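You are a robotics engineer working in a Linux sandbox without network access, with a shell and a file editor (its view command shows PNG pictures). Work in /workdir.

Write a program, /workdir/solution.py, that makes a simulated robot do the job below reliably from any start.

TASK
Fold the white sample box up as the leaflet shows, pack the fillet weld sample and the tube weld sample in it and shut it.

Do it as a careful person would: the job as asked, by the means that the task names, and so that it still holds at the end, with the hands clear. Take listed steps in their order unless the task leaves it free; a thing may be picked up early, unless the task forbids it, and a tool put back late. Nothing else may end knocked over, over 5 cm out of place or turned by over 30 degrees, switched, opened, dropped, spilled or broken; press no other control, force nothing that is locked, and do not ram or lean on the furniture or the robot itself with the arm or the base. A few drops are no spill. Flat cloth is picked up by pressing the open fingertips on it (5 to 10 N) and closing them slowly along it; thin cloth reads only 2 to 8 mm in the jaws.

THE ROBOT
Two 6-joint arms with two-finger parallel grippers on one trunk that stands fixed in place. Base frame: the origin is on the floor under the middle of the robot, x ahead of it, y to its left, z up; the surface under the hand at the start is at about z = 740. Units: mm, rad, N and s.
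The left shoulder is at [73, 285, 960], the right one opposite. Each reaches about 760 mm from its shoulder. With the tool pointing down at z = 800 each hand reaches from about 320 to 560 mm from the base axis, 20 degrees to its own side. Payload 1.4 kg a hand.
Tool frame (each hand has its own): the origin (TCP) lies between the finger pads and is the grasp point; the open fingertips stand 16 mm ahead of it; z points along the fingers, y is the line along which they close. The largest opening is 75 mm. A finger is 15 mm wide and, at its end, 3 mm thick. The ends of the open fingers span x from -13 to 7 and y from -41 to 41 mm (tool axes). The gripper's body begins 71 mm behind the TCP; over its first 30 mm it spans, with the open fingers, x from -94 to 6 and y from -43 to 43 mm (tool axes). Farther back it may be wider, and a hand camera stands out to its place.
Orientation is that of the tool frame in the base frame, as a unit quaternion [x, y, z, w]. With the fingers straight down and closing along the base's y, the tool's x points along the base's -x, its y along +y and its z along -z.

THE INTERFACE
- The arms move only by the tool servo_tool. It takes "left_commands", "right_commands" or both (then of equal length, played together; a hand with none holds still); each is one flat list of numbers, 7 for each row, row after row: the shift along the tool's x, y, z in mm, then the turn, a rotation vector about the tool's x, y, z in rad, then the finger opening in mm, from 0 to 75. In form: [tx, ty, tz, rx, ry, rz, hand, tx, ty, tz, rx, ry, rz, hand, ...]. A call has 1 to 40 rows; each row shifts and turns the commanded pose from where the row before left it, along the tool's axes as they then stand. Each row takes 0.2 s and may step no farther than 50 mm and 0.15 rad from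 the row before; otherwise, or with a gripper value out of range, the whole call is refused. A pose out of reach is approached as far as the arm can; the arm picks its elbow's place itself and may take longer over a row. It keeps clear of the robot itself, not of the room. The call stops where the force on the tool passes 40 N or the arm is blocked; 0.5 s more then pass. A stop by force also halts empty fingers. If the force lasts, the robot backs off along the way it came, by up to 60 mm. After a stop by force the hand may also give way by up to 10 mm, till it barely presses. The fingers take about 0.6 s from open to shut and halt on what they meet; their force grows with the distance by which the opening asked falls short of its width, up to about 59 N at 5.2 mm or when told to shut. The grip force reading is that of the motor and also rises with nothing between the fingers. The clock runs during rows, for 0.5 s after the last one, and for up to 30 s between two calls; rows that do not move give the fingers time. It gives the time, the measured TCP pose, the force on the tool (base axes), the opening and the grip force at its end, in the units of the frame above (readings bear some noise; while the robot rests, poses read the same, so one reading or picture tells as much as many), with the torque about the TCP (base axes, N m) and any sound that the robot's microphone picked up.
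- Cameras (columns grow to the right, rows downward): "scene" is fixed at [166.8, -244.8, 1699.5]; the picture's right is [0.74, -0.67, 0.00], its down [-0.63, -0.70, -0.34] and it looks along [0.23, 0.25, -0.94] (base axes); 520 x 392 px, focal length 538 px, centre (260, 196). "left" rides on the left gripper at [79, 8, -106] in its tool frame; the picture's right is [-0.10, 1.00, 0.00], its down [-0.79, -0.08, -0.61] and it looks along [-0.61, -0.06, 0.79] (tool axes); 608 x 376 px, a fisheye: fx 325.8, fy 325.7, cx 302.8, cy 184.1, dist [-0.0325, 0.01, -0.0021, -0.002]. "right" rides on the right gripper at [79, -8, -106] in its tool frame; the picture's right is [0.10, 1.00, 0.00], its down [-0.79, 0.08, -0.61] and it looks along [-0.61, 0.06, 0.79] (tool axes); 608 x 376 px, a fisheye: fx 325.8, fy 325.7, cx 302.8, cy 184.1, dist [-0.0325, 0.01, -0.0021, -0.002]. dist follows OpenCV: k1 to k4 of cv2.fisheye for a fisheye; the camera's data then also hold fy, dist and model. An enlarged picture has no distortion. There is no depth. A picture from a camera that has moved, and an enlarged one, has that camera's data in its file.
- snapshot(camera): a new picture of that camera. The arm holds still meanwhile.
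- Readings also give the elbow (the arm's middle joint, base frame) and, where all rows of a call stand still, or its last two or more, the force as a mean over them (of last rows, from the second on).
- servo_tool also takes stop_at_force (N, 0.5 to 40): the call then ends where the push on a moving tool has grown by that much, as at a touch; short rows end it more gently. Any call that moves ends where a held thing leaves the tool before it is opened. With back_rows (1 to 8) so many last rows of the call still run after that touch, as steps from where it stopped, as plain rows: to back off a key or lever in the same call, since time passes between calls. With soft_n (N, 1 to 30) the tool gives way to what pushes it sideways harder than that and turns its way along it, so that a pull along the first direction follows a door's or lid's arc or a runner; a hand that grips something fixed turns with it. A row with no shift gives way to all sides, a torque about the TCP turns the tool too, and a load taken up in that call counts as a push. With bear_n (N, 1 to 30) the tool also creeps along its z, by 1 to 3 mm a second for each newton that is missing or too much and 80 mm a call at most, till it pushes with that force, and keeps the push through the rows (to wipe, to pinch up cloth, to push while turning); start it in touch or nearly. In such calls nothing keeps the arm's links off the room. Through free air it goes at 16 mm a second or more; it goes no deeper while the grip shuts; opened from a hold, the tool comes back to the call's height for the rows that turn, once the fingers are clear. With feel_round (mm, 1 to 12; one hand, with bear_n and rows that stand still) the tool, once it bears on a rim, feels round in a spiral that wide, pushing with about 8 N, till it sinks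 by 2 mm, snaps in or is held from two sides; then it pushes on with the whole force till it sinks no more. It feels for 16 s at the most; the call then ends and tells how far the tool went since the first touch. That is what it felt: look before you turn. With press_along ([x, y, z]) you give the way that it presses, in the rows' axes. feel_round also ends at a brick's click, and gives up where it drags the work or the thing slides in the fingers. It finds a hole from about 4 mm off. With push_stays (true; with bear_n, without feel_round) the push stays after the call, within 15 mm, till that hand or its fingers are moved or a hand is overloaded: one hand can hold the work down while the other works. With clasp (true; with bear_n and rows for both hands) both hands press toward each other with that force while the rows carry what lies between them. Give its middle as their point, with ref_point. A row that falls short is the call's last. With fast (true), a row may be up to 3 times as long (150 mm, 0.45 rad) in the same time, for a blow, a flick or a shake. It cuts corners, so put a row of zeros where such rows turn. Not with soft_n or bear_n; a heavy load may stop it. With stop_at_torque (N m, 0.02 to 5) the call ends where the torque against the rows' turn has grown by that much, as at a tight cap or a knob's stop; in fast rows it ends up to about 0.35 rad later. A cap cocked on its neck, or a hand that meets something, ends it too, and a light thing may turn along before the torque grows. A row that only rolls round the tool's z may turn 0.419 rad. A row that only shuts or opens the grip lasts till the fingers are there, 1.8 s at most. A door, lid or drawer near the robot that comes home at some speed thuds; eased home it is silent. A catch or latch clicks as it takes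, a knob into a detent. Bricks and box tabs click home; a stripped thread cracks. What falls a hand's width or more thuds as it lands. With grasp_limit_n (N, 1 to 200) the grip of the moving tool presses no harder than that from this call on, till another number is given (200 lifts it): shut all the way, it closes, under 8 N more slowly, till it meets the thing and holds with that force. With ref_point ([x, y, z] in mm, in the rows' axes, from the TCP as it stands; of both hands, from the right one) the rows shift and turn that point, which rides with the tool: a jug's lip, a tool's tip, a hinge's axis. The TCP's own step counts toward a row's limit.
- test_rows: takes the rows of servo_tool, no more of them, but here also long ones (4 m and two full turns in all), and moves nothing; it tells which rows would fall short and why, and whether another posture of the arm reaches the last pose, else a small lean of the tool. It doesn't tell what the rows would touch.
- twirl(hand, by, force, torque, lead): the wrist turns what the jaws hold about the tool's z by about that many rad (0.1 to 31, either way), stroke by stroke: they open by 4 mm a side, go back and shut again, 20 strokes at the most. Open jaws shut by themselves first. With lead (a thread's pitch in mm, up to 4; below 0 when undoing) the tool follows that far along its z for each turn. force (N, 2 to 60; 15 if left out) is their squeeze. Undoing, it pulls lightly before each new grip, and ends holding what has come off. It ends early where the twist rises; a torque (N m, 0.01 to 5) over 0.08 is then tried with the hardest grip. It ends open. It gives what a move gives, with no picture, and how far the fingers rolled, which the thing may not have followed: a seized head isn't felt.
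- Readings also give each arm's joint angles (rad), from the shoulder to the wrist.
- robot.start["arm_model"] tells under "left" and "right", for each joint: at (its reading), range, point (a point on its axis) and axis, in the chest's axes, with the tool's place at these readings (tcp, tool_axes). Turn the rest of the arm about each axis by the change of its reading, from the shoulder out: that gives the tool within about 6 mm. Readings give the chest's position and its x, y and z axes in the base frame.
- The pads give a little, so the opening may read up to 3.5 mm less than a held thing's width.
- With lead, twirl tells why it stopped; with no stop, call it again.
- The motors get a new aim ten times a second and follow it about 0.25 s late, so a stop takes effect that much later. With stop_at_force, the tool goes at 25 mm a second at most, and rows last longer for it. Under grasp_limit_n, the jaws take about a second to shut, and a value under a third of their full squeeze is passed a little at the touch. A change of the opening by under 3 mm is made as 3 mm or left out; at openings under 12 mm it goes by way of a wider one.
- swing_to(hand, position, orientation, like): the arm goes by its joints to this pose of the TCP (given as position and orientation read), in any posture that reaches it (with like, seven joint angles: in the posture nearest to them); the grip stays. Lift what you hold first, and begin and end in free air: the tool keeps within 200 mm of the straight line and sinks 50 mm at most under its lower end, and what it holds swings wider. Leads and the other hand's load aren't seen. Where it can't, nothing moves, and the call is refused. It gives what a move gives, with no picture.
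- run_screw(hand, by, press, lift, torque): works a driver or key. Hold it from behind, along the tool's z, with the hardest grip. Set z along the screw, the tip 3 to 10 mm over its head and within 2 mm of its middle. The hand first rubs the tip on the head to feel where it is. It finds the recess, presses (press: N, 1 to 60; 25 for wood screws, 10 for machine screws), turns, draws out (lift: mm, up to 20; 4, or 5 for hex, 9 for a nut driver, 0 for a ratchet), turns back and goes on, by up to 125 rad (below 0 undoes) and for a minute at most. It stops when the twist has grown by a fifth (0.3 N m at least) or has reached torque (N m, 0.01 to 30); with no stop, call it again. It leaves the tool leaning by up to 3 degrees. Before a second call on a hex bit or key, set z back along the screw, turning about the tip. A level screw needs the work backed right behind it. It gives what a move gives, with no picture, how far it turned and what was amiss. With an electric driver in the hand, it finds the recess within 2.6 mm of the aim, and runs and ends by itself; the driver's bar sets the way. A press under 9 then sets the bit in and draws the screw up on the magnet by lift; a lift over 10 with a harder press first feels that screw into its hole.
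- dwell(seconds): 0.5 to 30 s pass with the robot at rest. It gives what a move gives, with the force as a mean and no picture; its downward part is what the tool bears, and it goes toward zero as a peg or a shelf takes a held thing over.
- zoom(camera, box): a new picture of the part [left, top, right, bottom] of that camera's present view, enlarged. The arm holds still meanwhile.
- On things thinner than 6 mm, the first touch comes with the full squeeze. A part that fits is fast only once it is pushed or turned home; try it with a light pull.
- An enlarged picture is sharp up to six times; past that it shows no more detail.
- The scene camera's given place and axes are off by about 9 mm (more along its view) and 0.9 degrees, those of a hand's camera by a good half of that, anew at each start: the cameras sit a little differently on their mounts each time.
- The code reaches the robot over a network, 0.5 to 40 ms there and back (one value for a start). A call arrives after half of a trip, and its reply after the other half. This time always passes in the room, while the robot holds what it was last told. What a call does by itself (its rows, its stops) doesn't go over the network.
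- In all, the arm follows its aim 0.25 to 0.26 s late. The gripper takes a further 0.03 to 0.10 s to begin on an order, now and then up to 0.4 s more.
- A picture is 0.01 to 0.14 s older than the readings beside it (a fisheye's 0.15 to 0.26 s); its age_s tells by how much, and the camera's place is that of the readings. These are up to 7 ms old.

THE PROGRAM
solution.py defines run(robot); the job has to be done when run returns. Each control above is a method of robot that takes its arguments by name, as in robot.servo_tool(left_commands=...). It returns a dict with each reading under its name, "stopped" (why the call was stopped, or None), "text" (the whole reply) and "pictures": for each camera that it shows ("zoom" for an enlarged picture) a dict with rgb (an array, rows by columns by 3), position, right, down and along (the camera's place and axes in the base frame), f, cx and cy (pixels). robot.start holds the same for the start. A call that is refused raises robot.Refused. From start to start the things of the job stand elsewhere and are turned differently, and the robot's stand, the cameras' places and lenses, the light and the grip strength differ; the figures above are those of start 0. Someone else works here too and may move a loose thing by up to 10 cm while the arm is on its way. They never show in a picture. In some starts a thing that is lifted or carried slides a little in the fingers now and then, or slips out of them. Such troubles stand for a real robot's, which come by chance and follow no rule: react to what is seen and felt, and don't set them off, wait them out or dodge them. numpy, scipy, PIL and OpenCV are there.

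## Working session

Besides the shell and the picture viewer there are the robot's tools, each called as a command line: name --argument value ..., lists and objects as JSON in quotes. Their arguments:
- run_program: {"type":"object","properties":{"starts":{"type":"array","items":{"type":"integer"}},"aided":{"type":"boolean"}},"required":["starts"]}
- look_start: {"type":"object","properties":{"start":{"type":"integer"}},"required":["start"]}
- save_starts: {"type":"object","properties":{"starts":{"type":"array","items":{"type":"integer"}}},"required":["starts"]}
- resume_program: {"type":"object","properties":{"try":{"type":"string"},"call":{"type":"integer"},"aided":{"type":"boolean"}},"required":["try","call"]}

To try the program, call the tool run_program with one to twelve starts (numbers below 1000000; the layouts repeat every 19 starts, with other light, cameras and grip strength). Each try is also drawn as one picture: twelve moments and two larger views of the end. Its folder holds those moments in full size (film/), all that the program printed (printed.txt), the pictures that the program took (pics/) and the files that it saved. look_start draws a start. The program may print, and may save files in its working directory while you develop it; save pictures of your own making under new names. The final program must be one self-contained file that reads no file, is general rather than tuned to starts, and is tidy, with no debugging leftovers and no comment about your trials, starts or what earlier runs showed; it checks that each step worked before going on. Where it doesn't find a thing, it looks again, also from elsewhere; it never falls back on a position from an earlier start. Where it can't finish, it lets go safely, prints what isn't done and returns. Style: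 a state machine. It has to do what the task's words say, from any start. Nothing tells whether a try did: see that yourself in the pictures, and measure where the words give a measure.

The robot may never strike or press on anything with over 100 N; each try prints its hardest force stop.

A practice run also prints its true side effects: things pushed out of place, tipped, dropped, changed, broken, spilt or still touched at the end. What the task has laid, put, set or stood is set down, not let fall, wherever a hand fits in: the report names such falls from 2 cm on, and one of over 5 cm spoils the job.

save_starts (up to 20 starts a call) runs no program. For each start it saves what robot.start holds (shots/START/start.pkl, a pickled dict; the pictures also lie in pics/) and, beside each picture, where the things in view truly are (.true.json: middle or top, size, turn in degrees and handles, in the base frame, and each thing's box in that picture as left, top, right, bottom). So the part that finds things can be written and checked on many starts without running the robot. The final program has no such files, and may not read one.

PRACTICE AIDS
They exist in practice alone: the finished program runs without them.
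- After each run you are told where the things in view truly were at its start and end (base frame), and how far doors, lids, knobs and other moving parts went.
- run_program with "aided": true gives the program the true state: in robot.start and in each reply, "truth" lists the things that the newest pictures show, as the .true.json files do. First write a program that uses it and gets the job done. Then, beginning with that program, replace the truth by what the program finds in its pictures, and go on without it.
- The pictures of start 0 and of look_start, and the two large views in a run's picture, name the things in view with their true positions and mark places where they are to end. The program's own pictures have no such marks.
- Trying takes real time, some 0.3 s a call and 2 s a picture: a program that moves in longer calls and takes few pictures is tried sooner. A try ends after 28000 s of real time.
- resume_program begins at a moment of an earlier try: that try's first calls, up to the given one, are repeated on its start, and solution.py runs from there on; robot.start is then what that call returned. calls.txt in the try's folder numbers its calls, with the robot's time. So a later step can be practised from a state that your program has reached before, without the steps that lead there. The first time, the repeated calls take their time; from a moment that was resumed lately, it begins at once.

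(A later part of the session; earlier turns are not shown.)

```bash
cd /workdir && head -c 29000 src/g_crew.py
```

```text
OTHER = {'left': 'right', 'right': 'left'}
STANDBY = {h: pose(aim(-UP, [0, 1, 0]), [290, 330 * SIDE[h], 950]) for h in HANDS}
LOOKOUTS = {h: [pose(about(CROSSWISE, -tilt) @ aim(-UP, CROSSWISE), (x, y * SIDE[h], z))
                for x, y, z, tilt in ((290, 330, 990, 0), (320, 130, 990, 0), (400, 260, 1060, 22))] for h in HANDS}
VIEW_DISTANCE = 125.0
HOLD_FORCE, DRAG_FORCE, TABLE_GRIP = 23.0, 8.0, 0.42
GUIDE_GAIN = np.array([0.12, 0.12, 0.35])  # N / mm
EASY, DRAG_COST = 20.0, 5.0
BETWEEN_ARMS = np.array([380.0, 0.0])
PLACES = np.array([(x, y, math.radians(yaw)) for x in range(300, 501, 25) for y in range(-175, 246, 35) for yaw in range(-60, 61, 15)])
STEPS = np.array([(x, y, math.radians(yaw)) for x in range(-60, 61, 15) for y in range(-60, 61, 20) for yaw in (-8, 0, 8)])
DRAG_SPOTS = [(0, 0, 0), (30, 40, 0.5), (-30, 40, 0.5), (30, -40, 0.5), (-30, -40, 0.5)]
ROLL = ['front', 'top', 'inner', 'front ear+', 'front ear-']
FINGER_END = np.array([(x, y, z) for z, back, thick in ((16, -13, 3.2), (-8, -24, 9), (-24, -39, 16)) for x in (back, 7) for y in (0, thick)], float)


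def finger_at(place, R, opening=0.0, finger=0):
    """The tool pose that puts the end of one finger's pad (finger 1 or -1, or 0 for between them) at a place."""
    return pose(R, place - R @ (TIP + [0, finger * opening / 2, -0.5]))


def against(place, normal, R, opening, finger, gap=0.0):
    """The tool pose at which a finger (0: both, shut), its end as high as a place, stands a gap off a steep plane there."""
    T = finger_at(place, R, opening, finger)
    hull = np.vstack([(FINGER_END + [0, opening / 2, 0]) * [1, s, 1] for s in ((finger,) if finger else (1, -1))])
    away = normal * [1, 1, 0] / (1 - normal[2] ** 2)
    return pose(p=away * (gap - dot(apply(T, hull) - place, normal).min())) @ T


def holding_turns():
    """Orientations for a shut hand that presses down, and what each costs."""
    turns, costs = [], []
    for lean in (0, 18, 32, 45):
        for toward in np.arange(0, 360, 30) if lean else (0,):
            for roll in np.radians(np.arange(0, 360, 30)):
                turns.append(about(level(math.radians(toward)), lean) @ aim(-UP, level(roll)))
                costs.append((lean / 22) ** 2)
    return np.array(turns), np.array(costs)


HOLD_TURNS, HOLD_COSTS = holding_turns()


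def hovering(T, height, along=0.4):
    """A pose drawn back till it is this much higher: straight up (along = 0), along its fingers (1) or in between."""
    back = (1 - along) * UP - along * T[..., :3, 2]
    T = T.copy()
    T[..., :3, 3] += back * height / back[..., 2:]
    return T


def hover(opening):
    """How high over a hold a hand comes and goes, and how far along its fingers."""
    return (50, 1.0) if opening else (70, 0.0)


def raised(hand, T, height):
    """A pose lifted to a height over the table, and drawn toward the arm's root as far as its reach demands."""
    T = pose(p=(0, 0, max(0, TABLE + height - T[2, 3]))) @ T
    home = unit((ROOT * [1, SIDE[hand], 1] - T[:3, 3]) * [1, 1, 0])
    for _ in range(4):
        T = pose(p=home * max(0, 20 - joints_for(hand, T)[1])) @ T
    return T


def remoteness(places, place):
    """How far the box's ends move between places, roughly."""
    return np.linalg.norm((places - place) * [1, 1, 170], axis=-1)


def detours(hand, start, goal):
    """Poses to pass through between two others, the plainest first."""
    yield []
    pairs = [[raised(hand, T, height) for T in (start, goal)] for height in (130, 190, 260)]
    yield from pairs
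    yield from ([a, STANDBY[hand], b] for a, b in pairs)
    ends = joints_for(hand, np.array([start, goal, STANDBY[hand]]))[0]
    dice = np.random.default_rng(0)
    for k in range(60):
        q = dice.dirichlet([1, 1, 0.7]) @ ends + dice.normal(0, [0.2, 0.15, 0.15, 0.25, 0.25, 0.5])
        middle = raised(hand, arm_at(hand, np.clip(q, JOINT_LOW + 0.3, JOINT_HIGH - 0.3))[0], 110)
        yield [pairs[0][0]] * (k % 2) + [middle] + [pairs[0][1]] * (k // 2 % 2)


def joint_path(hand, stops):
    """Tool poses, a row apart, on the way by the joints from stop to stop."""
    q = []
    for a, b in zip(stops, stops[1:]):
        T = arm_at(hand, np.linspace(a, b, 9))[0]
        shift = np.linalg.norm(np.diff(T[:, :3, 3], axis=0), axis=1).max()
        turn = np.linalg.norm(rotvec(np.swapaxes(T[:-1, :3, :3], 1, 2) @ T[1:, :3, :3]), axis=1).max()
        q += list(np.linspace(a, b, 1 + math.ceil(8 * max(shift / 36, turn / 0.12, 1e-3)))[1:])
    return arm_at(hand, np.array(q))[0]


class Stroke:
    """One way of doing a move: a hand, a cost, and its phases, lists of stops in the box frame from above the work to clear of it."""

    def __init__(self, hand, cost, *phases):
        self.hand, self.cost, self.phases = hand, cost, phases
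        self.ways = [way for phase in phases for way in phase]
        self.style = (hand, *np.round(self.ways[0].T[:3, :3].ravel(), 1))

    def twist(self, pivots):
        """The most that the stroke twists the box about each of these points (N mm)."""
        tips, pushes = np.array([apply(way.T, way.point) for way in self.ways]), np.array([way.push for way in self.ways])
        return np.abs(cross(tips - pivots[:, None], pushes)[..., 2]).max(1)


class Holds:
    """Tool poses in the box frame at which a hand could hold the box, with their costs.

    The hand comes with its fingers this far open, shuts them and pushes; the panels that it touches are no obstacles."""

    def __init__(self, T, cost, push, opening=0.0, touched=()):
        self.T, self.cost, self.push, self.opening, self.touched = np.array(T), np.array(cost), push, opening, list(touched)


def pressing(spots, push=-HOLD_FORCE * UP, height=CARD + 1, turns=slice(None)):
    """Shut fingertips on the card at one of these spots (x, y, cost)."""
    T = [pose(R, (x, y, height) - R @ TIP) for x, y, _ in spots for R in HOLD_TURNS[turns]]
    return Holds(T, [spot[2] + cost for spot in spots for cost in HOLD_COSTS[turns]], push, 0.0, ROLL * (height > 20))


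def pinching(angles, walls, alongs, force):
    """The fingers on both faces of one of these standing walls, at one of these places along it."""
    frames, T, costs = panel_poses(angles), [], []
    for wall, finger, along, (slant, cost) in itertools.product(walls, (1, -1), alongs, both_ways((14, 0.5), (28, 1.5), (42, 3.5))):
        point, axis = (np.array([*v, 0.0]) for v in PANELS[wall][1:3])
        out = cross(UP, axis)
        place = point + 38 * out + along * np.abs(axis) + 3.3 * (wall == 'front') * UP
        T.append(frames[wall] @ finger_at(place, about(UP, slant) @ aim(-out, finger * UP)))
        costs.append(cost + abs(along - alongs[0]) / 60)
    return Holds(T, costs, -force * UP, 44.0, list(walls) + ROLL * ('front' in walls))


class Job:
    """Strokes that would each do a move, the ways to hold the box meanwhile, the panels touched and the angles passed."""

    def __init__(self, strokes, holds, worked, sweep=()):
        self.strokes, self.holds, self.worked, self.sweep, self.margin = strokes, holds, worked, sweep, 0.0
        work = np.mean([stroke.ways[len(stroke.ways) // 2].T[:2, 3] for stroke in strokes], 0)
        self.place = np.array([*(BETWEEN_ARMS - (work + holds.T[:, :2, 3].mean(0)) / 2), 0.0])


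class Hold:
    """A hand that holds the box down; T is its true pose in the box frame, anchor its readings there."""

    def __init__(self, hand, T, push, opening):
        self.hand, self.T, self.push, self.opening, self.anchor = hand, T, push, opening, None

    def over(self, height=None):
        usual, along = hover(self.opening)
        return hovering(self.T, height or usual, along)


class Crew:
    """Both hands at work on the box: one holds it down while the other makes strokes."""

    def __init__(self, world):
        self.world, self.rig = world, world.rig
        self.hold, self.worker, self.worked, self.made = None, 'right', [], collections.Counter()

    def poses(self, hand, ways):
        B = self.world.box
        return Poses(self.world, hand, B @ np.array([w.T for w in ways]), np.array([w.opening for w in ways], float),
                     np.array([w.push for w in ways]) @ B[:3, :3].T, np.array([w.point for w in ways]))

    def readings(self, hand, ways):
        B = self.world.box
        return [Way(self.world.reading_for(hand, B @ w.T), w.opening, B[:3, :3] @ w.push, w.pace, w.point) for w in ways]

    def card(self, but=(), **changes):
        """Points on the standing panels and on what is packed."""
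        world = self.world
        return apply(world.box, np.vstack([card_points({**world.angles, **changes}, but)] + [thing.points() for thing in world.packed]))

    def price(self, job, stroke):
        """A stroke's cost; one that was made before gives way to others."""
        return stroke.cost + 3 * self.made[job.worked[0], stroke.style]

    def free_holds(self, hand, holds, card):
        """The holds that are free of everything but the other hand: box poses, Poses, costs."""
        T, cost = holds.T, holds.cost + 6
        if self.hold and self.hold.hand == hand and np.array_equal(self.hold.push, holds.push):
            cost = cost - 6 * (np.abs(T - self.hold.T).max((1, 2)) < 1e-6)
        poses = Poses(self.world, hand, self.world.box @ T, holds.opening / 2, self.world.box[:3, :3] @ holds.push)
        poses.room = np.minimum.reduce([poses.room, self.world.table.depth(poses.T[:, :3, :3] @ TIP + poses.T[:, :3, 3]) - 25,
                                        3 * arm_room(self.world, hand, hovering(poses.T, *hover(holds.opening)))])
        keep = np.argsort(cost + tightness(poses.room))[:min(700, np.sum(poses.room > 0))]
        poses = poses.pick(keep)
        poses.room = np.minimum.reduce([poses.room, poses.gap_to(card, 4), poses.gap_to(self.world.clutter)])
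        free = poses.room > 0
        return T[keep][free], poses.pick(free), cost[keep][free]

    def choose(self, job):
        """The cost of the roomiest stroke for a job, the stroke, and a hold to go with it."""
        card = self.card(job.worked)
        ranked = []
        for stroke in job.strokes:
            poses = self.poses(stroke.hand, stroke.ways)
            room = poses.room.min() - job.margin
            if room > 0:
                room = min(room, poses.gap_to(card, 8).min(), poses.gap_to(self.world.clutter).min())
            if room > 0:
                ranked.append((self.price(job, stroke) + tightness(room), stroke, poses))
        best, holds = (np.inf, None, None), {}
        for own, stroke, poses in sorted(ranked, key=lambda entry: entry[0])[:14]:
            if own >= best[0]:
                break
            hand = OTHER[stroke.hand]
            if hand not in holds:
                swept = np.vstack([self.card(job.holds.touched, **angles) for angles in [{}, *job.sweep]])
                swept = swept[np.unique(swept.round(), axis=0, return_index=True)[1]]
                holds[hand] = self.free_holds(hand, job.holds, swept)
            T, held, cost = holds[hand]
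            if len(T):
                total = own + cost + (stroke.twist(T[:, :3, 3]) / 220) ** 2 + tightness(np.minimum(held.room, held.gap_from(poses)) - job.margin)
                if total.min() < best[0]:
                    best = (total.min(), stroke, Hold(hand, T[total.argmin()], job.holds.push, job.holds.opening))
        return best

    def better_place(self, job, to_beat):
        """The place (x, y, turn) for the box that makes most room for a job, or None if none beats a cost."""
        world, home = self.world, self.world.belief.x[BOX].copy()
        if self.standing_walls():
            places = np.vstack([PLACES, home + STEPS])
        else:
            places = np.vstack([PLACES[PLACES[:, 2] == 0] + [0, 0, home[2]], home + STEPS[STEPS[:, 2] == 0]])
        effort = DRAG_COST + remoteness(places, home) / 40 + world.slide_cost(places)
        places, effort = places[np.isfinite(effort)], effort[np.isfinite(effort)]
        boxes, own = np.array([box_pose(place) for place in places]).reshape(-1, 1, 4, 4), np.full(len(places), np.inf)
        for stroke in job.strokes:
            T = boxes @ np.array([w.T for w in stroke.ways[::3]])
            own = np.minimum(own, self.price(job, stroke) + tightness(arm_room(world, stroke.hand, T.reshape(-1, 4, 4)).reshape(T.shape[:2]).min(1)))
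        hope = own + effort + remoteness(places, job.place) / 15
        best, tried = (to_beat, None), np.array([home])
        for k in np.argsort(hope):
            if len(tried) > (12 if best[0] < 35 else 30):
                break
            if own[k] + effort[k] + 6 < best[0] and remoteness(tried, places[k]).min() > 35:
                tried = np.vstack([tried, places[k]])
                world.belief.x[BOX] = places[k]
                best = min(best, (self.choose(job)[0] + effort[k], places[k]), key=lambda entry: entry[0])
        world.belief.x[BOX] = home
        return best[1]

    def standing_walls(self):
        return [name for name in ('side+', 'side-', 'front') if self.world.angles[name] > 70]

    def shunt(self, place):
        """Slides and turns the box over the table by a standing wall."""
        world, home, best = self.world, self.world.belief.x[BOX].copy(), (np.inf, None)
        self.release()
        boxes = np.array([box_pose(x) for x in np.linspace(home, place, 2 + int(remoteness(place, home) / 25))])
        for hand, wall in itertools.product(HANDS, self.standing_walls()):
            holds = pinching(world.angles, [wall], (0, 30, -30), 1.0)
            card = self.card(holds.touched)
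            for T, cost in zip(holds.T, holds.cost):
                hold = Hold(hand, T, holds.push, holds.opening)
                poses = Poses(world, hand, np.concatenate([boxes @ T, boxes[[0, -1]] @ hold.over()]), hold.opening, NO_PUSH)
                room = poses.room.min()
                if room > 0:
                    room = min(room, poses.pick([0]).gap_to(card, 8)[0], poses.gap_to(world.clutter).min())
                best = min(best, (cost + tightness(room), hold), key=lambda entry: entry[0])
        hold = best[1]
        if hold is None:
            if remoteness(place, home) < 50:
                raise Trouble('no hand can move the box')
            return self.shunt((home + place) / 2)
        if not self.take_hold(hold):
            return
        hand = hold.hand
        held = inv(world.tool(hand)) @ world.box
        self.rig.move(hand, *[Way(world.reading_for(hand, B @ inv(held)), 0.0, -UP, 14) for B in boxes[1:]], rest=2)
        B = world.tool(hand) @ held
        world.belief.x[BOX] = B[0, 3], B[1, 3], math.atan2(B[1, 0], B[0, 0])
        world.nudged(4.0, 2.0)
        hold.anchor = self.rig.at[hand].copy()
        self.let_go()
        self.inspect(hand)

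    def drag(self, place):
        """Slides the flat blank over the table under one hand's fingertips."""
        world, best = self.world, (np.inf, None)
        shift = (place - world.belief.x[BOX]) * [1, 1, 0]
        self.release()
        for hand in HANDS:
            T, poses, cost = self.free_holds(hand, pressing(DRAG_SPOTS, -DRAG_FORCE * UP), self.card())
            for part in (0.5, 1.0):
                later = Poses(world, hand, pose(p=part * shift) @ poses.T, 0.0, -DRAG_FORCE * UP + TABLE_GRIP * DRAG_FORCE * unit(shift))
                poses.room = np.minimum.reduce([poses.room, later.room, later.gap_to(world.clutter)])
            total = cost + tightness(poses.room)
            if len(T) and total.min() < best[0]:
                best = (total.min(), Hold(hand, T[total.argmin()], -DRAG_FORCE * UP, 0.0))
        hold = best[1]
        if hold is None:
            if np.linalg.norm(shift) < 50:
                raise Trouble('no hand can slide the box')
            return self.drag(place - shift / 2)
        if not self.take_hold(hold):
            return
        hand, start = hold.hand, world.tool(hold.hand)[:3, 3]
        way = world.reading_for(hand, pose(p=shift) @ world.tool(hand))
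        pull = DRAG_FORCE * (TABLE_GRIP * unit(shift) - UP)
        self.rig.move(hand, Way(hold.anchor, 0.0, pull), Way(way, 0.0, pull, 12), rest=2)
        lack = np.clip(self.rig.miss(hand) @ unit(shift), 0, 30)
        self.rig.move(hand, Way(way, 0.0, pull + 0.12 * lack * unit(shift)), rest=3)
        hold.anchor = self.rig.at[hand].copy()
        world.belief.x[:2] += (world.tool(hand)[:3, 3] - start)[:2]
        world.nudged(8.0, 5.0)
        self.let_go()
        self.inspect(hand)

    def release(self):
        if self.hold:
            self.withdraw(OTHER[self.hold.hand])
            self.let_go()

    def standing(self, hand):
        return Poses(self.world, hand, self.world.tool(hand, self.rig.goal[hand])[None], self.rig.opening[hand], self.rig.push[hand])

    def route(self, hand, goal, opening, escape=False):
        """The roomiest of a few ways through free air to a true pose: how much room it lacks, and its rows.

        An escape pays no heed to the card round the hand."""
        start, other = self.world.tool(hand, self.rig.goal[hand]), self.standing(OTHER[hand])
        card, foot, tight, asked = self.card()[:0 if escape else None], foot_error(hand, self.world.belief.x), [], 0
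        for via in itertools.islice(detours(hand, start, goal), 3 * escape, None):
            stops, stretch = joints_for(hand, inv(foot) @ np.array([start] + via + [goal]))
            if stretch[1:].min() < 0:
                continue
            path = foot @ joint_path(hand, stops)
            poses = Poses(self.world, hand, path, np.maximum(opening, self.rig.opening[hand] * (np.arange(len(path)) < 5)), NO_PUSH)
            room = np.minimum.reduce([poses.room, poses.gap_to(card), poses.gap_to(self.world.clutter), poses.gap_from(other) + 6,
                                      poses.true[:, :, 2].min(1) - TABLE])
            lack = (np.minimum(min(room[0], room[-1]) - 1, 18) - room).max()
            rows = [Way(T, opening) for T in arm_at(hand, poses.q)[0]]
            leaving = np.logical_and.accumulate(room <= 0)
            if np.any(room <= leaving * max(room[0] - 3, -15)):
                continue
            if lack > 0 or leaving[0]:
                tight.append((max(lack, 0) - room[leaving].sum(), rows))
            elif (asked := asked + 1) < 10 and self.rig.could_play({hand: rows}):
                return 0.0, rows
        tight.sort(key=lambda entry: entry[0])
        return next((entry for entry in tight[:6] if self.rig.could_play({hand: entry[1]})), (np.inf, None))

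    def travel(self, hand, goal, opening):
        lack, rows = self.route(hand, goal, opening)
        if lack > 0 and not self.hold and goal is not STANDBY[hand]:
            self.withdraw(OTHER[hand])
            lack, rows = self.route(hand, goal, opening)
        if rows is None and goal is STANDBY[hand]:
            rows = self.route(hand, goal, opening, escape=True)[1]
        if rows is None:
            raise NoWay(f'no free way for the {hand} hand')
        self.follow(hand, rows)

    def follow(self, hand, rows):
        stop = self.rig.play({hand: rows}, rest=2)
        if stop:
            raise Trouble(f'the {hand} hand was stopped on its way: {stop}')

    def withdraw(self, hand):
        if np.linalg.norm(self.world.tool(hand)[:3, 3] - STANDBY[hand][:3, 3]) > 25:
            self.travel(hand, STANDBY[hand], self.rig.opening[hand])

    def vantage(self, hand, target, creases, eyes):
        """The pose that shows a point and these creases best, from another place than any of these; None if there is none."""
        world = self.world
        T = np.array([pose(R, target - VIEW_DISTANCE * R[:, 2]) for R in HOLD_TURNS])
        poses = Poses(world, hand, T, self.rig.opening[hand], NO_PUSH)
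        cost = HOLD_COSTS / 2 + np.abs(poses.q - self.rig.joints[hand]).max(1) + tightness(poses.room)
        poses, cost = poses.pick(np.argsort(cost)[:200]), np.sort(cost)[:200]
        cost += tightness(np.minimum.reduce([poses.gap_to(self.card()), poses.gap_to(world.clutter), poses.gap_from(self.standing(OTHER[hand]))]))
        lenses, tried, best = poses.T[:, :3, :3] @ LENS + poses.T[:, :3, 3], [], (np.inf, None)
        for k in np.argsort(cost)[:np.isfinite(cost).sum()]:
            if len(tried) < 24 and all(np.linalg.norm(lenses[k] - eye) > gap for group, gap in ((eyes, 80), (tried, 45)) for eye in group):
                tried.append(lenses[k])
                best = min(best, (cost[k] - 4 * world.clarity(hand, poses.T[k], creases), poses.T[k]), key=lambda entry: entry[0])
        return best[1]

    def looks(self, hand, target=None, here=True):
        """Looks from where a hand is, then from one side after another, at a point or else at what is unclear of the box.

        Yields whether the box showed."""
        world, eyes = self.world, []
        if here:
            eyes.append(apply(world.tool(hand), LENS))
            yield world.look(hand)
        for _ in range(3):
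            creases, frames = world.unclear, panel_poses(world.angles)
            middle = np.mean([apply(frames[name], PANEL_POINTS[name]).mean(0) for name in creases or ['base']], 0)
            T = self.vantage(hand, apply(world.box, middle) if target is None else target, creases, eyes)
            if T is None:
                return
            eyes.append(apply(T, LENS))
            rows = self.route(hand, T, self.rig.opening[hand])[1]
            if rows:
                self.follow(hand, rows)
                yield world.look(hand)

    def inspect(self, hand):
        """Looks at the box till its place and its creases are clear, with the other hand too if need be."""
        world, shown = self.world, False
        for here in (True, False):
            if not here:
                self.release()
                self.withdraw(hand)
                hand = OTHER[hand]
            for fits in self.looks(hand, here=here):
                shown |= fits
                if shown and not world.unclear:
                    return
        if not shown:
            world.found = False
            raise Trouble('the box is not where it was')
        for crease in world.unclear:
            world.expect(crease, world.angles[crease], 2.4)

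    def approach(self, hand, T, opening):
        """Brings a hand to a pose in the box frame; False if the box turns out not to be as it was thought to be."""
        world, hold = self.world, self.hold
        before = world.belief.x[:17].copy()
        self.travel(hand, world.box @ T, opening)
        there = self.rig.goal[hand]
        self.inspect(hand)
        if remoteness(world.belief.x[BOX], before[BOX]) > 25 or np.abs(world.belief.x[ANGLES] - before[ANGLES]).max() > 12 or self.hold is not hold:
            return False
        if self.rig.goal[hand] is not there:
            self.travel(hand, world.box @ T, opening)
        return True

    def take_hold(self, hold):
        """False if the box has moved meanwhile."""
        hand, world, rig = hold.hand, self.world, self.rig
        self.withdraw(OTHER[hand])
        if not self.approach(hand, hold.over(), hold.opening):
            return False
        if hold.opening:
            self.perform(hand, [Way(hold.T, hold.opening, pace=12), Way(hold.T, 0.0, pace=6)], rest=3)
        else:
            self.perform(hand, [Way(hold.over(8), 0.0, pace=20), Way(hold.T, 0.0, -3 * UP, 4)])
        hold.anchor, self.hold = rig.at[hand].copy(), hold
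        rig.move(hand, Way(hold.anchor, 0.0, world.box[:3, :3] @ hold.push))
        world.nudged(2.0, 0.8)
        return True

    def let_go(self):
        if self.hold:
            hold, self.hold = self.hold, None
            self.rig.move(hold.hand, Way(hold.anchor, 0.0), Way(hold.anchor, hold.opening, pace=6), *self.readings(
                hold.hand, [Way(hold.over(8), pace=4), Way(hold.over(), pace=20)]))
            self.world.nudged(2.0, 0.8)

    def back_off(self):
        """After a mishap: lifts the free hand clear of the box, then the one that holds it."""
        world, rig, hold = self.world, self.rig, self.hold
        self.hold = None
        if hold and spare_reach(hold.hand, rig.at[hold.hand]) >= 2:
            rig.play({hold.hand: [Way(rig.at[hold.hand], 0.0, -10 * UP)] * 3})
        for hand in sorted(HANDS, key=lambda h: bool(hold) and h == hold.hand):
            T, opening = world.tool(hand), max(rig.width[hand], 24.0 * (rig.width[hand] > 1.5))
            rise = min(TABLE + 120 - T[2, 3], 90.0)
            for along in (0.4, 1.0, 0.0) if rise > 0 else ():
                rows = rig.track(hand, [Way(rig.at[hand], opening, pace=8), Way(world.reading_for(hand, hovering(T, rise, along)), pace=10)])
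                if min(spare_reach(hand, row.T) for row in rows) >= 2 and rig.could_play({hand: rows}) and not rig.play({hand: rows}):
                    break
            rows = self.route(hand, STANDBY[hand], opening)[1] if hold and hand != hold.hand else None
            if rows:
                rig.play({hand: rows})
        world.nudged(10.0, 4.0)
        for crease in self.worked:
            world.bent(crease, 20.0)
        self.worked = []

    def retire(self):
        """Lets go of the box and takes both hands away from it."""
        for _ in range(3):
            try:
                self.release()
                for hand in HANDS:
                    self.withdraw(hand)
                return
            except Trouble:
                self.back_off()

    def arrange(self, job):
        """Chooses a stroke, and has the box placed and held for it; None if the box has moved meanwhile."""
        cost, stroke, hold = self.choose(job)
        for _ in range(4):
            place = self.better_place(job, cost) if cost > EASY else None
            if place is None:
                break
            self.shunt(place) if self.standing_walls() else self.drag(place)
            cost, stroke, hold = self.choose(job)
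        if stroke is None:
            raise NoRoom(f'no room to work on the {job.worked[0]}')
        kept = self.hold and hold.hand == self.hold.hand and np.array_equal(hold.T, self.hold.T)
        if kept and np.linalg.norm(self.lack(hold.hand, hold)[:2]) < 14:
            return stroke
        self.release()
        return stroke if self.take_hold(hold) else None

    def prepare(self, job):
        """Brings a hand to the first stop of a stroke that the robot itself finds clear."""
        self.worked = []
        for _ in range(5):
            with contextlib.suppress(NoWay):
                stroke = self.arrange(job)
                if not stroke or not self.approach(stroke.hand, stroke.ways[0].T, stroke.ways[0].opening):
                    continue
                rows = self.rig.track(stroke.hand, self.readings(stroke.hand, stroke.ways))
                if min(spare_reach(stroke.hand, row.T) for row in rows) > 3 and self.rig.could_play(self.with_hold(stroke.hand, rows)):
                    self.worker, self.worked = stroke.hand, job.worked
                    self.made[job.worked[0], stroke.style] += 1
                    self.world.nudged(4.0, 1.5)
                    return stroke
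            job.margin += 7
        raise Trouble(f'the arms have no room at the {job.worked[0]}')

    def with_hold(self, hand, rows):
        """A hand's rows together with those in which the holding hand leans against its push."""
        if not self.hold or self.hold.hand == hand:
            return {hand: rows}
        push = self.world.box[:3, :3] @ self.hold.push
        return {hand: rows, self.hold.hand: [Way(self.hold.anchor, 0.0, push - 0.7 * row.push * [1, 1, 0]) for row in rows]}

    def perform(self, hand, ways, **options):
        """Plays stops given in the box frame."""
        stop = ways and self.rig.play(self.with_hold(hand, self.rig.track(hand, self.readings(hand, ways))), **options)
        if stop and stop != 'out of reach':
            raise Trouble(f'the {hand} hand was stopped at its work: {stop}')

    def together(self, ways):
        """Brings both hands to their stops at the same time."""
        stop = self.rig.play({hand: self.rig.track(hand, self.readings(hand, [way])) for hand, way in ways.items()})
        if stop:
            raise Trouble(f'the hands were stopped at their work: {stop}')

    def lack(self, hand, way):
        """How far the fingertips are from a stop, in the box frame."""
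        return apply(way.T, TIP) - apply(inv(self.world.box) @ self.world.tool(hand), TIP)

    def creep(self, hand, way, within=2.5):
        """Slides the fingertips over the table to a stop by force alone: a command far ahead of them would dig them in."""
        heading = unit(way.push * [1, 1, 0])
        for extra in np.arange(0, 3, 0.6):
            short = max(0.0, self.lack(hand, way) @ heading - 1.5)
            self.perform(hand, [Way(pose(p=-short * heading) @ way.T, way.opening, way.push + extra * (heading + 0.3 * UP), way.pace)])
            if self.lack(hand, way) @ heading < within:
    
```

```bash
cd /workdir && tail -c +29001 src/g_crew.py; cat src/b_rig.py
```

```text
            return True
        return False

    def press(self, hand, ways):
        """Dwells at stops of growing force till the fingertips are as low as they should be."""
        for way in ways:
            self.perform(hand, [way], rest=3)
            if self.lack(hand, way)[2] > -1:
                break

    def guide(self, hand, ways, within=6.0, most=5.0):
        """Plays stops one by one, pushing harder toward each till the fingertips are there; returns what the last one lacks."""
        extra = lack = np.zeros(3)
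        for way in ways:
            for _ in range(3):
                self.perform(hand, [Way(way.T, way.opening, way.push + extra, way.pace, way.point)])
                lack = self.lack(hand, way)
                extra = np.clip(extra + lack * GUIDE_GAIN, -most, most)
                if np.linalg.norm(lack) < within:
                    break
        return lack


HANDS = ('left', 'right')
# How far each joint comes to rest behind its command, going down and going up.
LAG_LOW = np.radians([-0.22, -0.75, -0.75, -0.15, -0.25, -0.45])
LAG_HIGH = np.radians([0.22, 0.75, 0.30, 0.45, 0.25, 0.45])
LAG_GAIN = 4.0
STIFFNESS = np.array([80.0, 80.0, 80.0, 10.0, 10.0, 10.0]) * 1000  # N mm / rad
MOST_OFFSET = 108.0  # A command much farther than this from the hand counts as blocked.
TIP = np.array([-1.5, 0.0, 16.5])
NO_PUSH = np.zeros(3)


class Trouble(Exception):
    """A step cannot be done as planned."""


class NoRoom(Trouble):
    """The arms cannot get at a step as things lie."""


class NoWay(Trouble):
    """A hand cannot get to a pose through free air."""


class Way:
    """A stop on a hand's way: tool pose, finger opening, the force to put on the world, mm a row to get there,
    and the point of the tool that pushes."""

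    def __init__(self, T, opening=None, push=NO_PUSH, pace=30.0, point=TIP):
        self.T, self.opening, self.push, self.pace, self.point = T, opening, np.asarray(push, float), pace, point


def turned_about(point, vec):
    R = rot(vec)
    return pose(R, point - R @ point)


def tip_jacobian(hand, q, point=TIP):
    T, points, axes = arm_at(hand, q)
    tip = dot(T[..., :3, :3], point[..., None, :]) + T[..., :3, 3]
    return cross(axes, tip[..., None, :] - points)


def loaded(hand, q, push, point=TIP):
    """The joint command that makes a point of the tool push with a force while the joints stand at q."""
    return q + dot(tip_jacobian(hand, q, point), push[..., None, :]) / STIFFNESS


def spare_turn(q):
    """How far the joints are from their ends, in half degrees, which weigh like mm of clearance."""
    return 2 * np.degrees(np.minimum(q - JOINT_LOW, JOINT_HIGH - q)).min(-1)


def spare_reach(hand, T):
    q, stretch = joints_for(hand, T)
    return np.minimum(2 * stretch, spare_turn(q))


class Rig:
    """The two arms, driven by absolute poses in terms of their readings, with the joints' friction led."""

    def __init__(self, robot):
        self.robot = robot
        self.at, self.force, self.torque, self.width, self.squeeze, self.joints = {}, {}, {}, {}, {}, {}
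        self.read(robot.start)
        self.goal = {h: self.at[h].copy() for h in HANDS}
        self.cmd = {h: self.at[h].copy() for h in HANDS}
        self.lead = {h: np.zeros(6) for h in HANDS}
        self.trim = {h: np.zeros(6) for h in HANDS}
        self.push = {h: NO_PUSH for h in HANDS}
        self.opening = {h: float(self.width[h]) for h in HANDS}
        self.clicks = 0

    def read(self, reply):
        self.reply = reply
        for h in HANDS:
            if h + '_position' in reply:
                self.at[h] = pose(Rotation.from_quat(reply[h + '_orientation']).as_matrix(), reply[h + '_position'])
                self.force[h] = np.array(reply[h + '_force'], float)
                self.torque[h] = np.array(reply[h + '_torque'], float)
                self.width[h] = reply[h + '_width']
                self.squeeze[h] = reply[h + '_gripper_force']
                self.joints[h] = np.delete(reply[h + '_joint angles'], 2)

    def row(self, hand, way):
        q = joints_for(hand, way.T)[0]
        change = wrap(q - joints_for(hand, self.goal[hand])[0])
        self.lead[hand] = np.clip(self.lead[hand] + LAG_GAIN * change, LAG_LOW, LAG_HIGH)
        self.trim[hand] = self.trim[hand] * math.exp(-np.abs(change).max() / 0.5)
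        bent = loaded(hand, q, way.push, way.point) - q
        bent *= MOST_OFFSET / max(MOST_OFFSET, np.linalg.norm(arm_at(hand, q + bent)[0][:3, 3] - way.T[:3, 3]))
        step = inv(self.cmd[hand]) @ arm_at(hand, q + bent + self.lead[hand] + self.trim[hand])[0]
        shift, turn = step[:3, 3], rotvec(step[:3, :3])
        shift = shift * min(1.0, 49.5 / max(np.linalg.norm(shift), 1e-9))
        turn = turn * min(1.0, 0.149 / max(np.linalg.norm(turn), 1e-9))
        self.cmd[hand] = self.cmd[hand] @ pose(rot(turn), shift)
        self.goal[hand], self.opening[hand], self.push[hand] = way.T.copy(), way.opening, way.push
        return [float(v) for v in (*shift, *turn, min(75.0, max(0.0, way.opening)))]

    def play(self, tracks, rest=1, **options):
        """Plays rows given as {hand: [Way, ...]}; returns why it stopped, or None."""
        for h, track in tracks.items():
            if min(spare_reach(h, way.T) for way in track) < 2:
                raise Trouble(f'the {h} hand cannot reach')
        first, count, halts = 0, max(len(t) for t in tracks.values()) + rest, 0
        while first < count:
            span = range(first, min(first + 40, count))
            commands = {h + '_commands': [v for i in span for v in self.row(h, track[min(i, len(track) - 1)])]
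                        for h, track in tracks.items()}
            self.read(self.robot.servo_tool(**commands, **options))
            self.clicks += sum(line.count('click') for line in self.reply['text'].splitlines() if 'heard' in line)
            stop, short = self.reply['stopped'], [h for h in tracks if f'{h} hand out of reach' in self.reply['text']]
            for h in HANDS if stop else short:
                self.lose_track(h)
            row = re.search(r'row (\d+).*left the tool', stop or '')
            if row and halts < 3:  # Card that springs off the fingers is no reason to stop.
                first, halts = first + max(int(row[1]) - 2, 0), halts + 1
            elif stop or short:
                return stop or 'out of reach'
            else:
                first = span.stop
        return None

    def could_play(self, tracks):
        """Asks the robot whether these rows are clear of its own body and within its reach; nothing moves."""
        trial, commands = copy.copy(self), {}
        vars(trial).update({name: dict(value) for name, value in vars(self).items() if isinstance(value, dict)})
        for h, track in tracks.items():
            last, rows, stride = self.cmd[h], [], math.ceil(len(track) / 40)
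            for left, way in zip(range(len(track) - 1, -1, -1), track):
                opening = trial.row(h, way)[-1]
                if left % stride == 0:
                    step, last = inv(last) @ trial.cmd[h], trial.cmd[h]
                    rows += [float(v) for v in (*step[:3, 3], *rotvec(step[:3, :3]), opening)]
            commands[h + '_commands'] = rows
        try:
            return 'would fall short' not in self.robot.test_rows(**commands)['text']
        except self.robot.Refused:
            return False

    def lose_track(self, hand):
        """The robot has put its own command in place of ours: start again from the readings."""
        self.goal[hand], self.push[hand], self.trim[hand] = self.at[hand].copy(), NO_PUSH, np.zeros(6)
        self.cmd[hand] = arm_at(hand, joints_for(hand, self.at[hand])[0] + self.lead[hand])[0]

    def track(self, hand, ways):
        """Rows from the last goal through these stops."""
        rows = []
        last = Way(self.goal[hand], self.opening[hand], self.push[hand])
        for way in ways:
            opening = last.opening if way.opening is None else way.opening
            shift = np.linalg.norm(way.T[:3, 3] - last.T[:3, 3]) + abs(opening - last.opening) / 2
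            angle = np.linalg.norm(rotvec(last.T[:3, :3].T @ way.T[:3, :3]))
            n = math.ceil(max(1, shift / way.pace, angle / 0.12, np.linalg.norm(way.push - last.push) / 2.5))
            rows += [Way(blend(last.T, way.T, s), last.opening + s * (opening - last.opening), last.push + s * (way.push - last.push),
                         point=way.point) for s in np.arange(1, n + 1) / n]
            last = rows[-1]
        return rows

    def move(self, hand, *ways, rest=1, **options):
        return self.play({hand: self.track(hand, ways)}, rest, **options)

    def felt(self, hand):
        """The force that the fingertips put on the world, from how far the joints are held off their command."""
        q = joints_for(hand, self.at[hand])[0]
        off = wrap(joints_for(hand, self.cmd[hand])[0] - q) - self.lead[hand]
        doubt = (LAG_HIGH - LAG_LOW) / 2
        return np.linalg.lstsq(tip_jacobian(hand, q) / (STIFFNESS * doubt)[:, None], off / doubt, rcond=None)[0]

    def miss(self, hand):
        return self.goal[hand][:3, 3] - self.at[hand][:3, 3]

    def settle(self, hand, within=1.0, tries=3):
        """In free air, takes out what friction has left between the goal and the readings."""
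        for _ in range(tries):
            goal, miss = self.goal[hand], np.linalg.norm(self.miss(hand))
            if miss > 6 or np.linalg.norm(rotvec(goal[:3, :3].T @ self.at[hand][:3, :3])) > 0.03:
                self.lose_track(hand)
                self.move(hand, Way(goal))
                continue
            if miss < within:
                break
            error = wrap(joints_for(hand, self.goal[hand])[0] - joints_for(hand, self.at[hand])[0])
            lead = np.clip(self.lead[hand] + LAG_GAIN * error, LAG_LOW, LAG_HIGH)
            self.trim[hand] = self.trim[hand] + 0.8 * error * (np.abs(lead - self.lead[hand]) < np.abs(error))
            self.lead[hand] = lead
            self.move(hand, Way(self.goal[hand]))

    def snap(self, camera):
        self.reply = self.robot.snapshot(camera=camera)
        return self.reply['pictures'][camera]

    def zoom(self, camera, box):
        self.reply = self.robot.zoom(camera=camera, box=[int(v) for v in box])
        return self.reply['pictures']['zoom']
```

```bash
cd /workdir && ls runs | tail -3; tail -20 runs/094*/log.txt | cut -c1-400; tail -20 runs/094*/calls.txt | cut -c1-200; cat src/dev.py | head -175 | cut -c1-200
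```

```text
092_start5
093_start5
094_start5
STATE 406 t0 cpu0 roll_front
  look 412 l 0.82/384 err [ 0 -2 -1] fe++6 fe-+8 T+13 I-13 
  look 417 r 0.89/110 err [-1  0 -1] fe++6 fe-+8 T+13 I-13 
  look 421 r 0.88/115 err [-1  0 -1] fe++6 fe-+8 T+13 I-13 
 TROUBLE 422 no room to work on the front
        ~~~~^^^^^^^^^^^^^^^^^^^^^^^^^^^^^^^^^^^^^^^^^^^^^^^^^^^^^^^^^^^^^^^^^^^^^^^
  File "solution.py", line 2297, in roll
    stroke = crew.prepare(job)
  File "solution.py", line 2741, in pr
    s = prepare(self, job); self.rig.snap(cam); log('   sees', angles(self.rig.reply, True)); return s
  File "solution.py", line 2704, in _pr
    s = _prepare(self, job); log(' job', self.rig.robot.n, tell(self, s), 'margin %d' % job.margin * (job.margin > 0)); VERBOSE[0] = v
  File "solution.py", line 1780, in prepare
    stroke = self.arrange(job)
  File "solution.py", line 1768, in arrange
    raise NoRoom(f'no room to work on the {job.worked[0]}')
<run_path>.NoRoom: no room to work on the front

403 793.0 s snapshot
404 793.5 s test_rows
405 796.4 s servo_tool
406 796.4 s snapshot
407 802.1 s test_rows
408 805.2 s servo_tool
409 809.7 s servo_tool
410 809.8 s test_rows
411 811.3 s servo_tool
412 811.3 s snapshot
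413 813.5 s servo_tool
414 815.8 s servo_tool
415 815.9 s test_rows
416 818.8 s servo_tool
417 818.8 s snapshot
418 819.0 s test_rows
419 824.2 s test_rows
420 825.4 s servo_tool
421 825.4 s snapshot
422 825.5 s test_rows


import pickle, time as _time
_f = open('log.txt', 'w')
np.set_printoptions(precision=1, suppress=True, linewidth=200)
X, Y = np.eye(3)[:2]
EARS = BACK_EARS + FRONT_EARS
def log(*a):
    print(*a, file=_f, flush=True)
def truth(reply):
    return {t['name'].replace('white sample box ', ''): t for t in reply.get('truth', [])}
TN={'side+':'right side','side-':'left side','back ear+':'right back ear','back ear-':'left back ear','front ear+':'right front ear','front ear-':'left front ear','front':'front wall','top':'wall top'
SHORT={'side+':'S+','side-':'S-','back ear+':'be+','back ear-':'be-','front ear+':'fe+','front ear-':'fe-','front':'F','top':'T','inner':'I','back':'B','lid':'L','wing+':'w+','wing-':'w-','flap':'fl'}
def true_angles(reply):
    th = truth(reply)
    return {k: th[v]['now'] for k, v in TN.items() if v in th}
_last = {}
def angles(reply, full=False):
    b = truth(reply).get('white sample box', {}); A = true_angles(reply)
    if b: A['box'] = (*b['centre'], b['yaw'], b['tilt'])
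    out = ' '.join('%s=%s' % (SHORT.get(k, k), '%.0f' % v if k != 'box' else ','.join('%d' % u for u in v)) for k, v in A.items()
                   if (v != _last.get(k) if k == 'box' else abs(v - (0 if full else _last.get(k, 0))) > 0.9))
    for k, v in A.items():
        if k == 'box' or abs(v - _last.get(k, 0)) > 0.9: _last[k] = v
    return out
def state_of(w):
    d = {k: v for k, v in w.__dict__.items() if k not in ('rig', 'views', 'belief', 'table', 'loose', 'packed')}
    d.update(belief=dict(w.belief.__dict__), table=dict(w.table.__dict__), loose=[(KINDS.index(s.kind), s.T, s.score) for s in w.loose], packed=[(KINDS.index(s.kind), s.T) for s in w.packed])
    return copy.deepcopy(d)
def set_state(w, d):
    d = copy.deepcopy(d); w.belief.__dict__.update(d.pop('belief')); w.table.__dict__.update(d.pop('table', {}))
    for k in ('loose', 'packed'): d[k] = [Sample(KINDS[i], *T) for i, *T in d[k]]
    d.pop('fixed', 0); w.__dict__.update(d)
def errors(w, reply):
    b = truth(reply).get('white sample box')
    e = {k: w.angles[k] - v for k, v in true_angles(reply).items()}
    return ('err %s' % (w.belief.x[:3] * [1, 1, 57.3] - [*b['centre'][:2], b['yaw']]).round().astype(int) if b else 'box %s' % (w.belief.x[:3] * [1, 1, 57.3]).round()) + ''.join(
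        ' %s%+.0f' % (SHORT[k], v) for k, v in e.items() if abs(v) > 2.5 and w.doubt(k) < 2.5) + ''.join(' %s?' % SHORT[k] for k in w.unclear)
_look = World.look
def _l(w, name):
    rig = w.rig; before = state_of(w); before.pop('table'); snap = rig.snap; got = []
    rig.snap = lambda n: got.append(snap(n)) or got[0]
    t = _time.process_time()
    try: ok = _look(w, name)
    finally: del rig.snap
    pickle.dump(dict(cam=name, pic=got[0], at=dict(rig.at), width=dict(rig.width), truth=truth(rig.reply), state=before), open('d%03d_%s.pkl' % (rig.robot.n, name), 'wb'))
    log('  look', rig.robot.n, name[0], ('%.2f/%d' % (w.belief.share, w.belief.seen.sum()) if ok else 'FAIL'), errors(w, rig.reply), '%.0fs' % (_time.process_time() - t) * (_time.process_time() - t > 
    return ok
World.look = _l
_spot = World.spot
def _sp(w, name, survey=False):
    found = _spot(w, name, survey); th = {n: t for n, t in truth(w.rig.reply).items() if 'weld sample' in n}; out = ''
    for s in found:
        n = min(th, key=lambda n: np.linalg.norm(th[n]['centre'][:2] - s.T[:2, 3]), default=None)
        out += ' %s/%s %s %.0f' % (s.kind.name[:3], n[:3], (s.T[:2, 3] - th[n]['centre'][:2]).round().astype(int), (math.degrees(math.atan2(s.T[1, 0], s.T[0, 0])) - th[n]['yaw'] + 90) % 180 - 90) if n
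    if found: log('  look   spot', out, '| loose', len(w.loose))
    return found
World.spot = _sp
def zoom_at(w, P, half=45):
    c = w.rig.scene_data
    d = np.asarray(P) - c['position']; u = c['cx'] + c['f'] * (d @ c['right']) / (d @ c['along']); v = c['cy'] + c['f'] * (d @ c['down']) / (d @ c['along'])
    half = half * c['f'] / np.linalg.norm(d)
    u = np.clip(u, half, 520 - half); v = np.clip(v, half * .75, 392 - half * .75)
    return w.rig.zoom('scene', [u - half, v - half * .75, u + half, v + half * .75])
def shot(w, P=(0, 0, 30), half=170):
    zoom_at(w, apply(w.box, P), half)
def sync(w):
    for k, v in true_angles(w.rig.reply).items(): w.expect(k, v, 1.0)
class Rec:
    def __init__(self, robot, n=0):
        self.r, self.n, self.start, self.Refused, self.t = robot, n, robot.start, robot.Refused, 0
    def __getattr__(self, name):
        f = getattr(self.r, name)
        def call(**k):
            out = f(**k); self.n += 1; self.t = out.get('time_s', self.t)
            odd = [l for l in out['text'].split('\n') if not l.startswith(('time_s', 'left_', 'right_', 'chest', 'left joints allow', 'right joints allow', 'truth', 'picture', 'stops so far')) and l.s
            if name not in ('snapshot', 'zoom', 'test_rows') and (out.get('stopped') or odd): log('   !! call', self.n, name, out.get('stopped'), '::', ' | '.join(odd)[:300])
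            return out
        return call
def key_of(state):
    return (state[0].__name__,) + tuple(getattr(t, 'name', None) or t.crease for t in state[1:])
def ckpt(task, name=None):
    c, w, rig = task.crew, task.world, task.rig
    d = dict(n=rig.robot.n, rig={k: v for k, v in rig.__dict__.items() if k not in ('robot', 'reply')}, hold=c.hold and vars(c.hold), crew=(c.worker, c.worked), made=c.made, w=state_of(w),
             views={n: (dict(vars(v.cam)), v.read) for n, v in w.views.items()}, task={k: v for k, v in vars(task).items() if k not in ('crew', 'world', 'rig', 'tries', 'put_off')}, tries={key_of(k): 
    pickle.dump(d, open('ck_%s.pkl' % (name or rig.robot.n), 'wb'))
def restore(robot, path):
    """path: 'run_start/call', e.g. '070_start3/120'"""
    import glob
    run, name = path.split('/')
    d = pickle.load(open(glob.glob('/workdir/runs/%s*/ck_%s.pkl' % (run, name))[0], 'rb'))
    rig = Rig.__new__(Rig); rig.__dict__.update(d['rig']); rig.robot = Rec(robot, d['n']); rig.reply = robot.start
    w = World(rig); set_state(w, d['w']); c = Crew(w); c.worker, c.worked = d['crew']; c.made.update(d.get('made', {})); task = Task(c); vars(task).update(d['task'])
    for n, (cam, read) in d['views'].items():
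        k = Camera.__new__(Camera); vars(k).update(cam); w.views[n] = View(n, k, read)
    things = {getattr(t, 'name', None) or t.crease: t for t in EARS + SIDES + WINGS + [FRONT, TUCK]}
    for k, v in d['tries'].items():
        if hasattr(task, k[0]): task.tries[(getattr(task, k[0]),) + tuple(things[n] for n in k[1:])] = v
    if d['hold']: c.hold = Hold(None, None, -23.0 * UP, 0.0); c.hold.__dict__.update(d['hold'])
    return task, c, w, rig
def begin(robot):
    rig = Rig(Rec(robot)); rig.scene_data = {k: v for k, v in robot.start['pictures']['scene'].items() if k != 'rgb'}; w = World(rig); c = Crew(w)
    return Task(c), c, w, rig
def tip(w, h, tag='', finger=0):
    rig = w.rig; R = w.box[:3, :3]
    log(tag, h[0], 'tip', apply(inv(w.box) @ w.tool(h), TIP + [0, finger * rig.width[h] / 2, -.5]), 'w %.0f' % rig.width[h], 'miss', (rig.miss(h) @ R).round().astype(int), 'felt', (rig.felt(h) @ R).ro
def tell(c, s):
    T = s.ways[2].T; h = c.hold
    return '%s z%s x%s ' % (s.hand[0], (T[:3, 2] * 10).round().astype(int), (T[:3, 0] * 10).round().astype(int)) + ('hold %s z%s' % (apply(h.T, TIP)[:2].round().astype(int), (h.T[:3, 2] * 10).round().
def guard(f):
    def run(robot):
        try: f(robot)
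        except Exception:
            import traceback; log(traceback.format_exc()[-700:])
    return run
def wrap_method(cls, name, before=None, after=None):
    f = getattr(cls, name)
    def g(self, *a, **k):
        if before: before(self, *a)
        r = f(self, *a, **k)
        if after: after(self, r, *a)
        return r
    setattr(cls, name, g)
VERBOSE, LOUD = [False], set()
wrap_method(Crew, 'drag', lambda c, p: log(' DRAG', p * [1, 1, 57.3]), lambda c, r, p: log('  ->', angles(c.rig.reply)))
wrap_method(Crew, 'shunt', lambda c, p: log(' SHUNT', p * [1, 1, 57.3]), lambda c, r, p: log('  ->', angles(c.rig.reply)))
wrap_method(Crew, 'perform', None, lambda c, r, h, ways: VERBOSE[0] and tip(c.world, h, '   .'))
wrap_method(Crew, 'together', None, lambda c, r, ways: VERBOSE[0] and [tip(c.world, h, '   &') for h in ways])
_prepare = Crew.prepare
def _pr(self, job):
    v, VERBOSE[0] = VERBOSE[0], False
    s = _prepare(self, job); log(' job', self.rig.robot.n, tell(self, s), 'margin %d' % job.margin * (job.margin > 0)); VERBOSE[0] = v
    return s
Crew.prepare = _pr
def _step(self, action, *things):
    name = action.__name__
    if name != 'inspect':
        ckpt(self); log('STATE', self.rig.robot.n, 't%d cpu%d' % (self.rig.robot.t, _time.process_time()), *key_of((action, *things)))
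    VERBOSE[0] = name in LOUD or 'all' in LOUD
    try: action(*things)
    except Trouble as t:
        log(' TROUBLE', self.rig.robot.n, t); raise
    finally: VERBOSE[0] = False
    if name == 'inspect':
        w = self.world
        log('  =', angles(self.rig.reply) if 'truth' in self.rig.reply else '', '| est', ' '.join('%s=%.0f' % (SHORT[k], v) for k, v in w.angles.items() if abs(v - _est.get(k, 0)) > 2)); _est.update(w
_est = {}
Task.step = _step

def pad(c, h, way):
    return '%s' % (-c.lack(h, way)).round().astype(int)
_take_round = take_round
def take_round(crew, hand, rise, up, press, back):
    a = angles(crew.rig.reply); crew.guide(hand, rise); b = angles(crew.rig.reply); l = pad(crew, hand, rise[-1]) if rise else ''
    crew.perform(hand, up); n = crew.rig.robot.n; crew.press(hand, press)
    log('   under:', a, '| rise', l, b, '| top', pad(crew, hand, up[-1]) if up else '', 'presses %d' % (crew.rig.robot.n - n) * bool(press), angles(crew.rig.reply)); crew.perform(hand, back)

def stepwise(c, cam='scene'):
    """play every stop on its own and log it"""
    perform = Crew.perform
    def one(self, h, ways, **k):
        if not VERBOSE[0]: return perform(self, h, ways, **k)
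        for way in ways:
            VERBOSE[0] = False; perform(self, h, [way], **k); VERBOSE[0] = True
            log('   .', h[0], apply(inv(self.world.box) @ self.world.tool(h), TIP).round().astype(int), 'off', pad(self, h, way), 'push', way.push.round(), angles(self.rig.reply))
    Crew.perform = one
    prepare = Crew.prepare
    def pr(self, job):
        s = prepare(self, job); self.rig.snap(cam); log('   sees', angles(self.rig.reply, True)); return s
    Crew.prepare = pr
```

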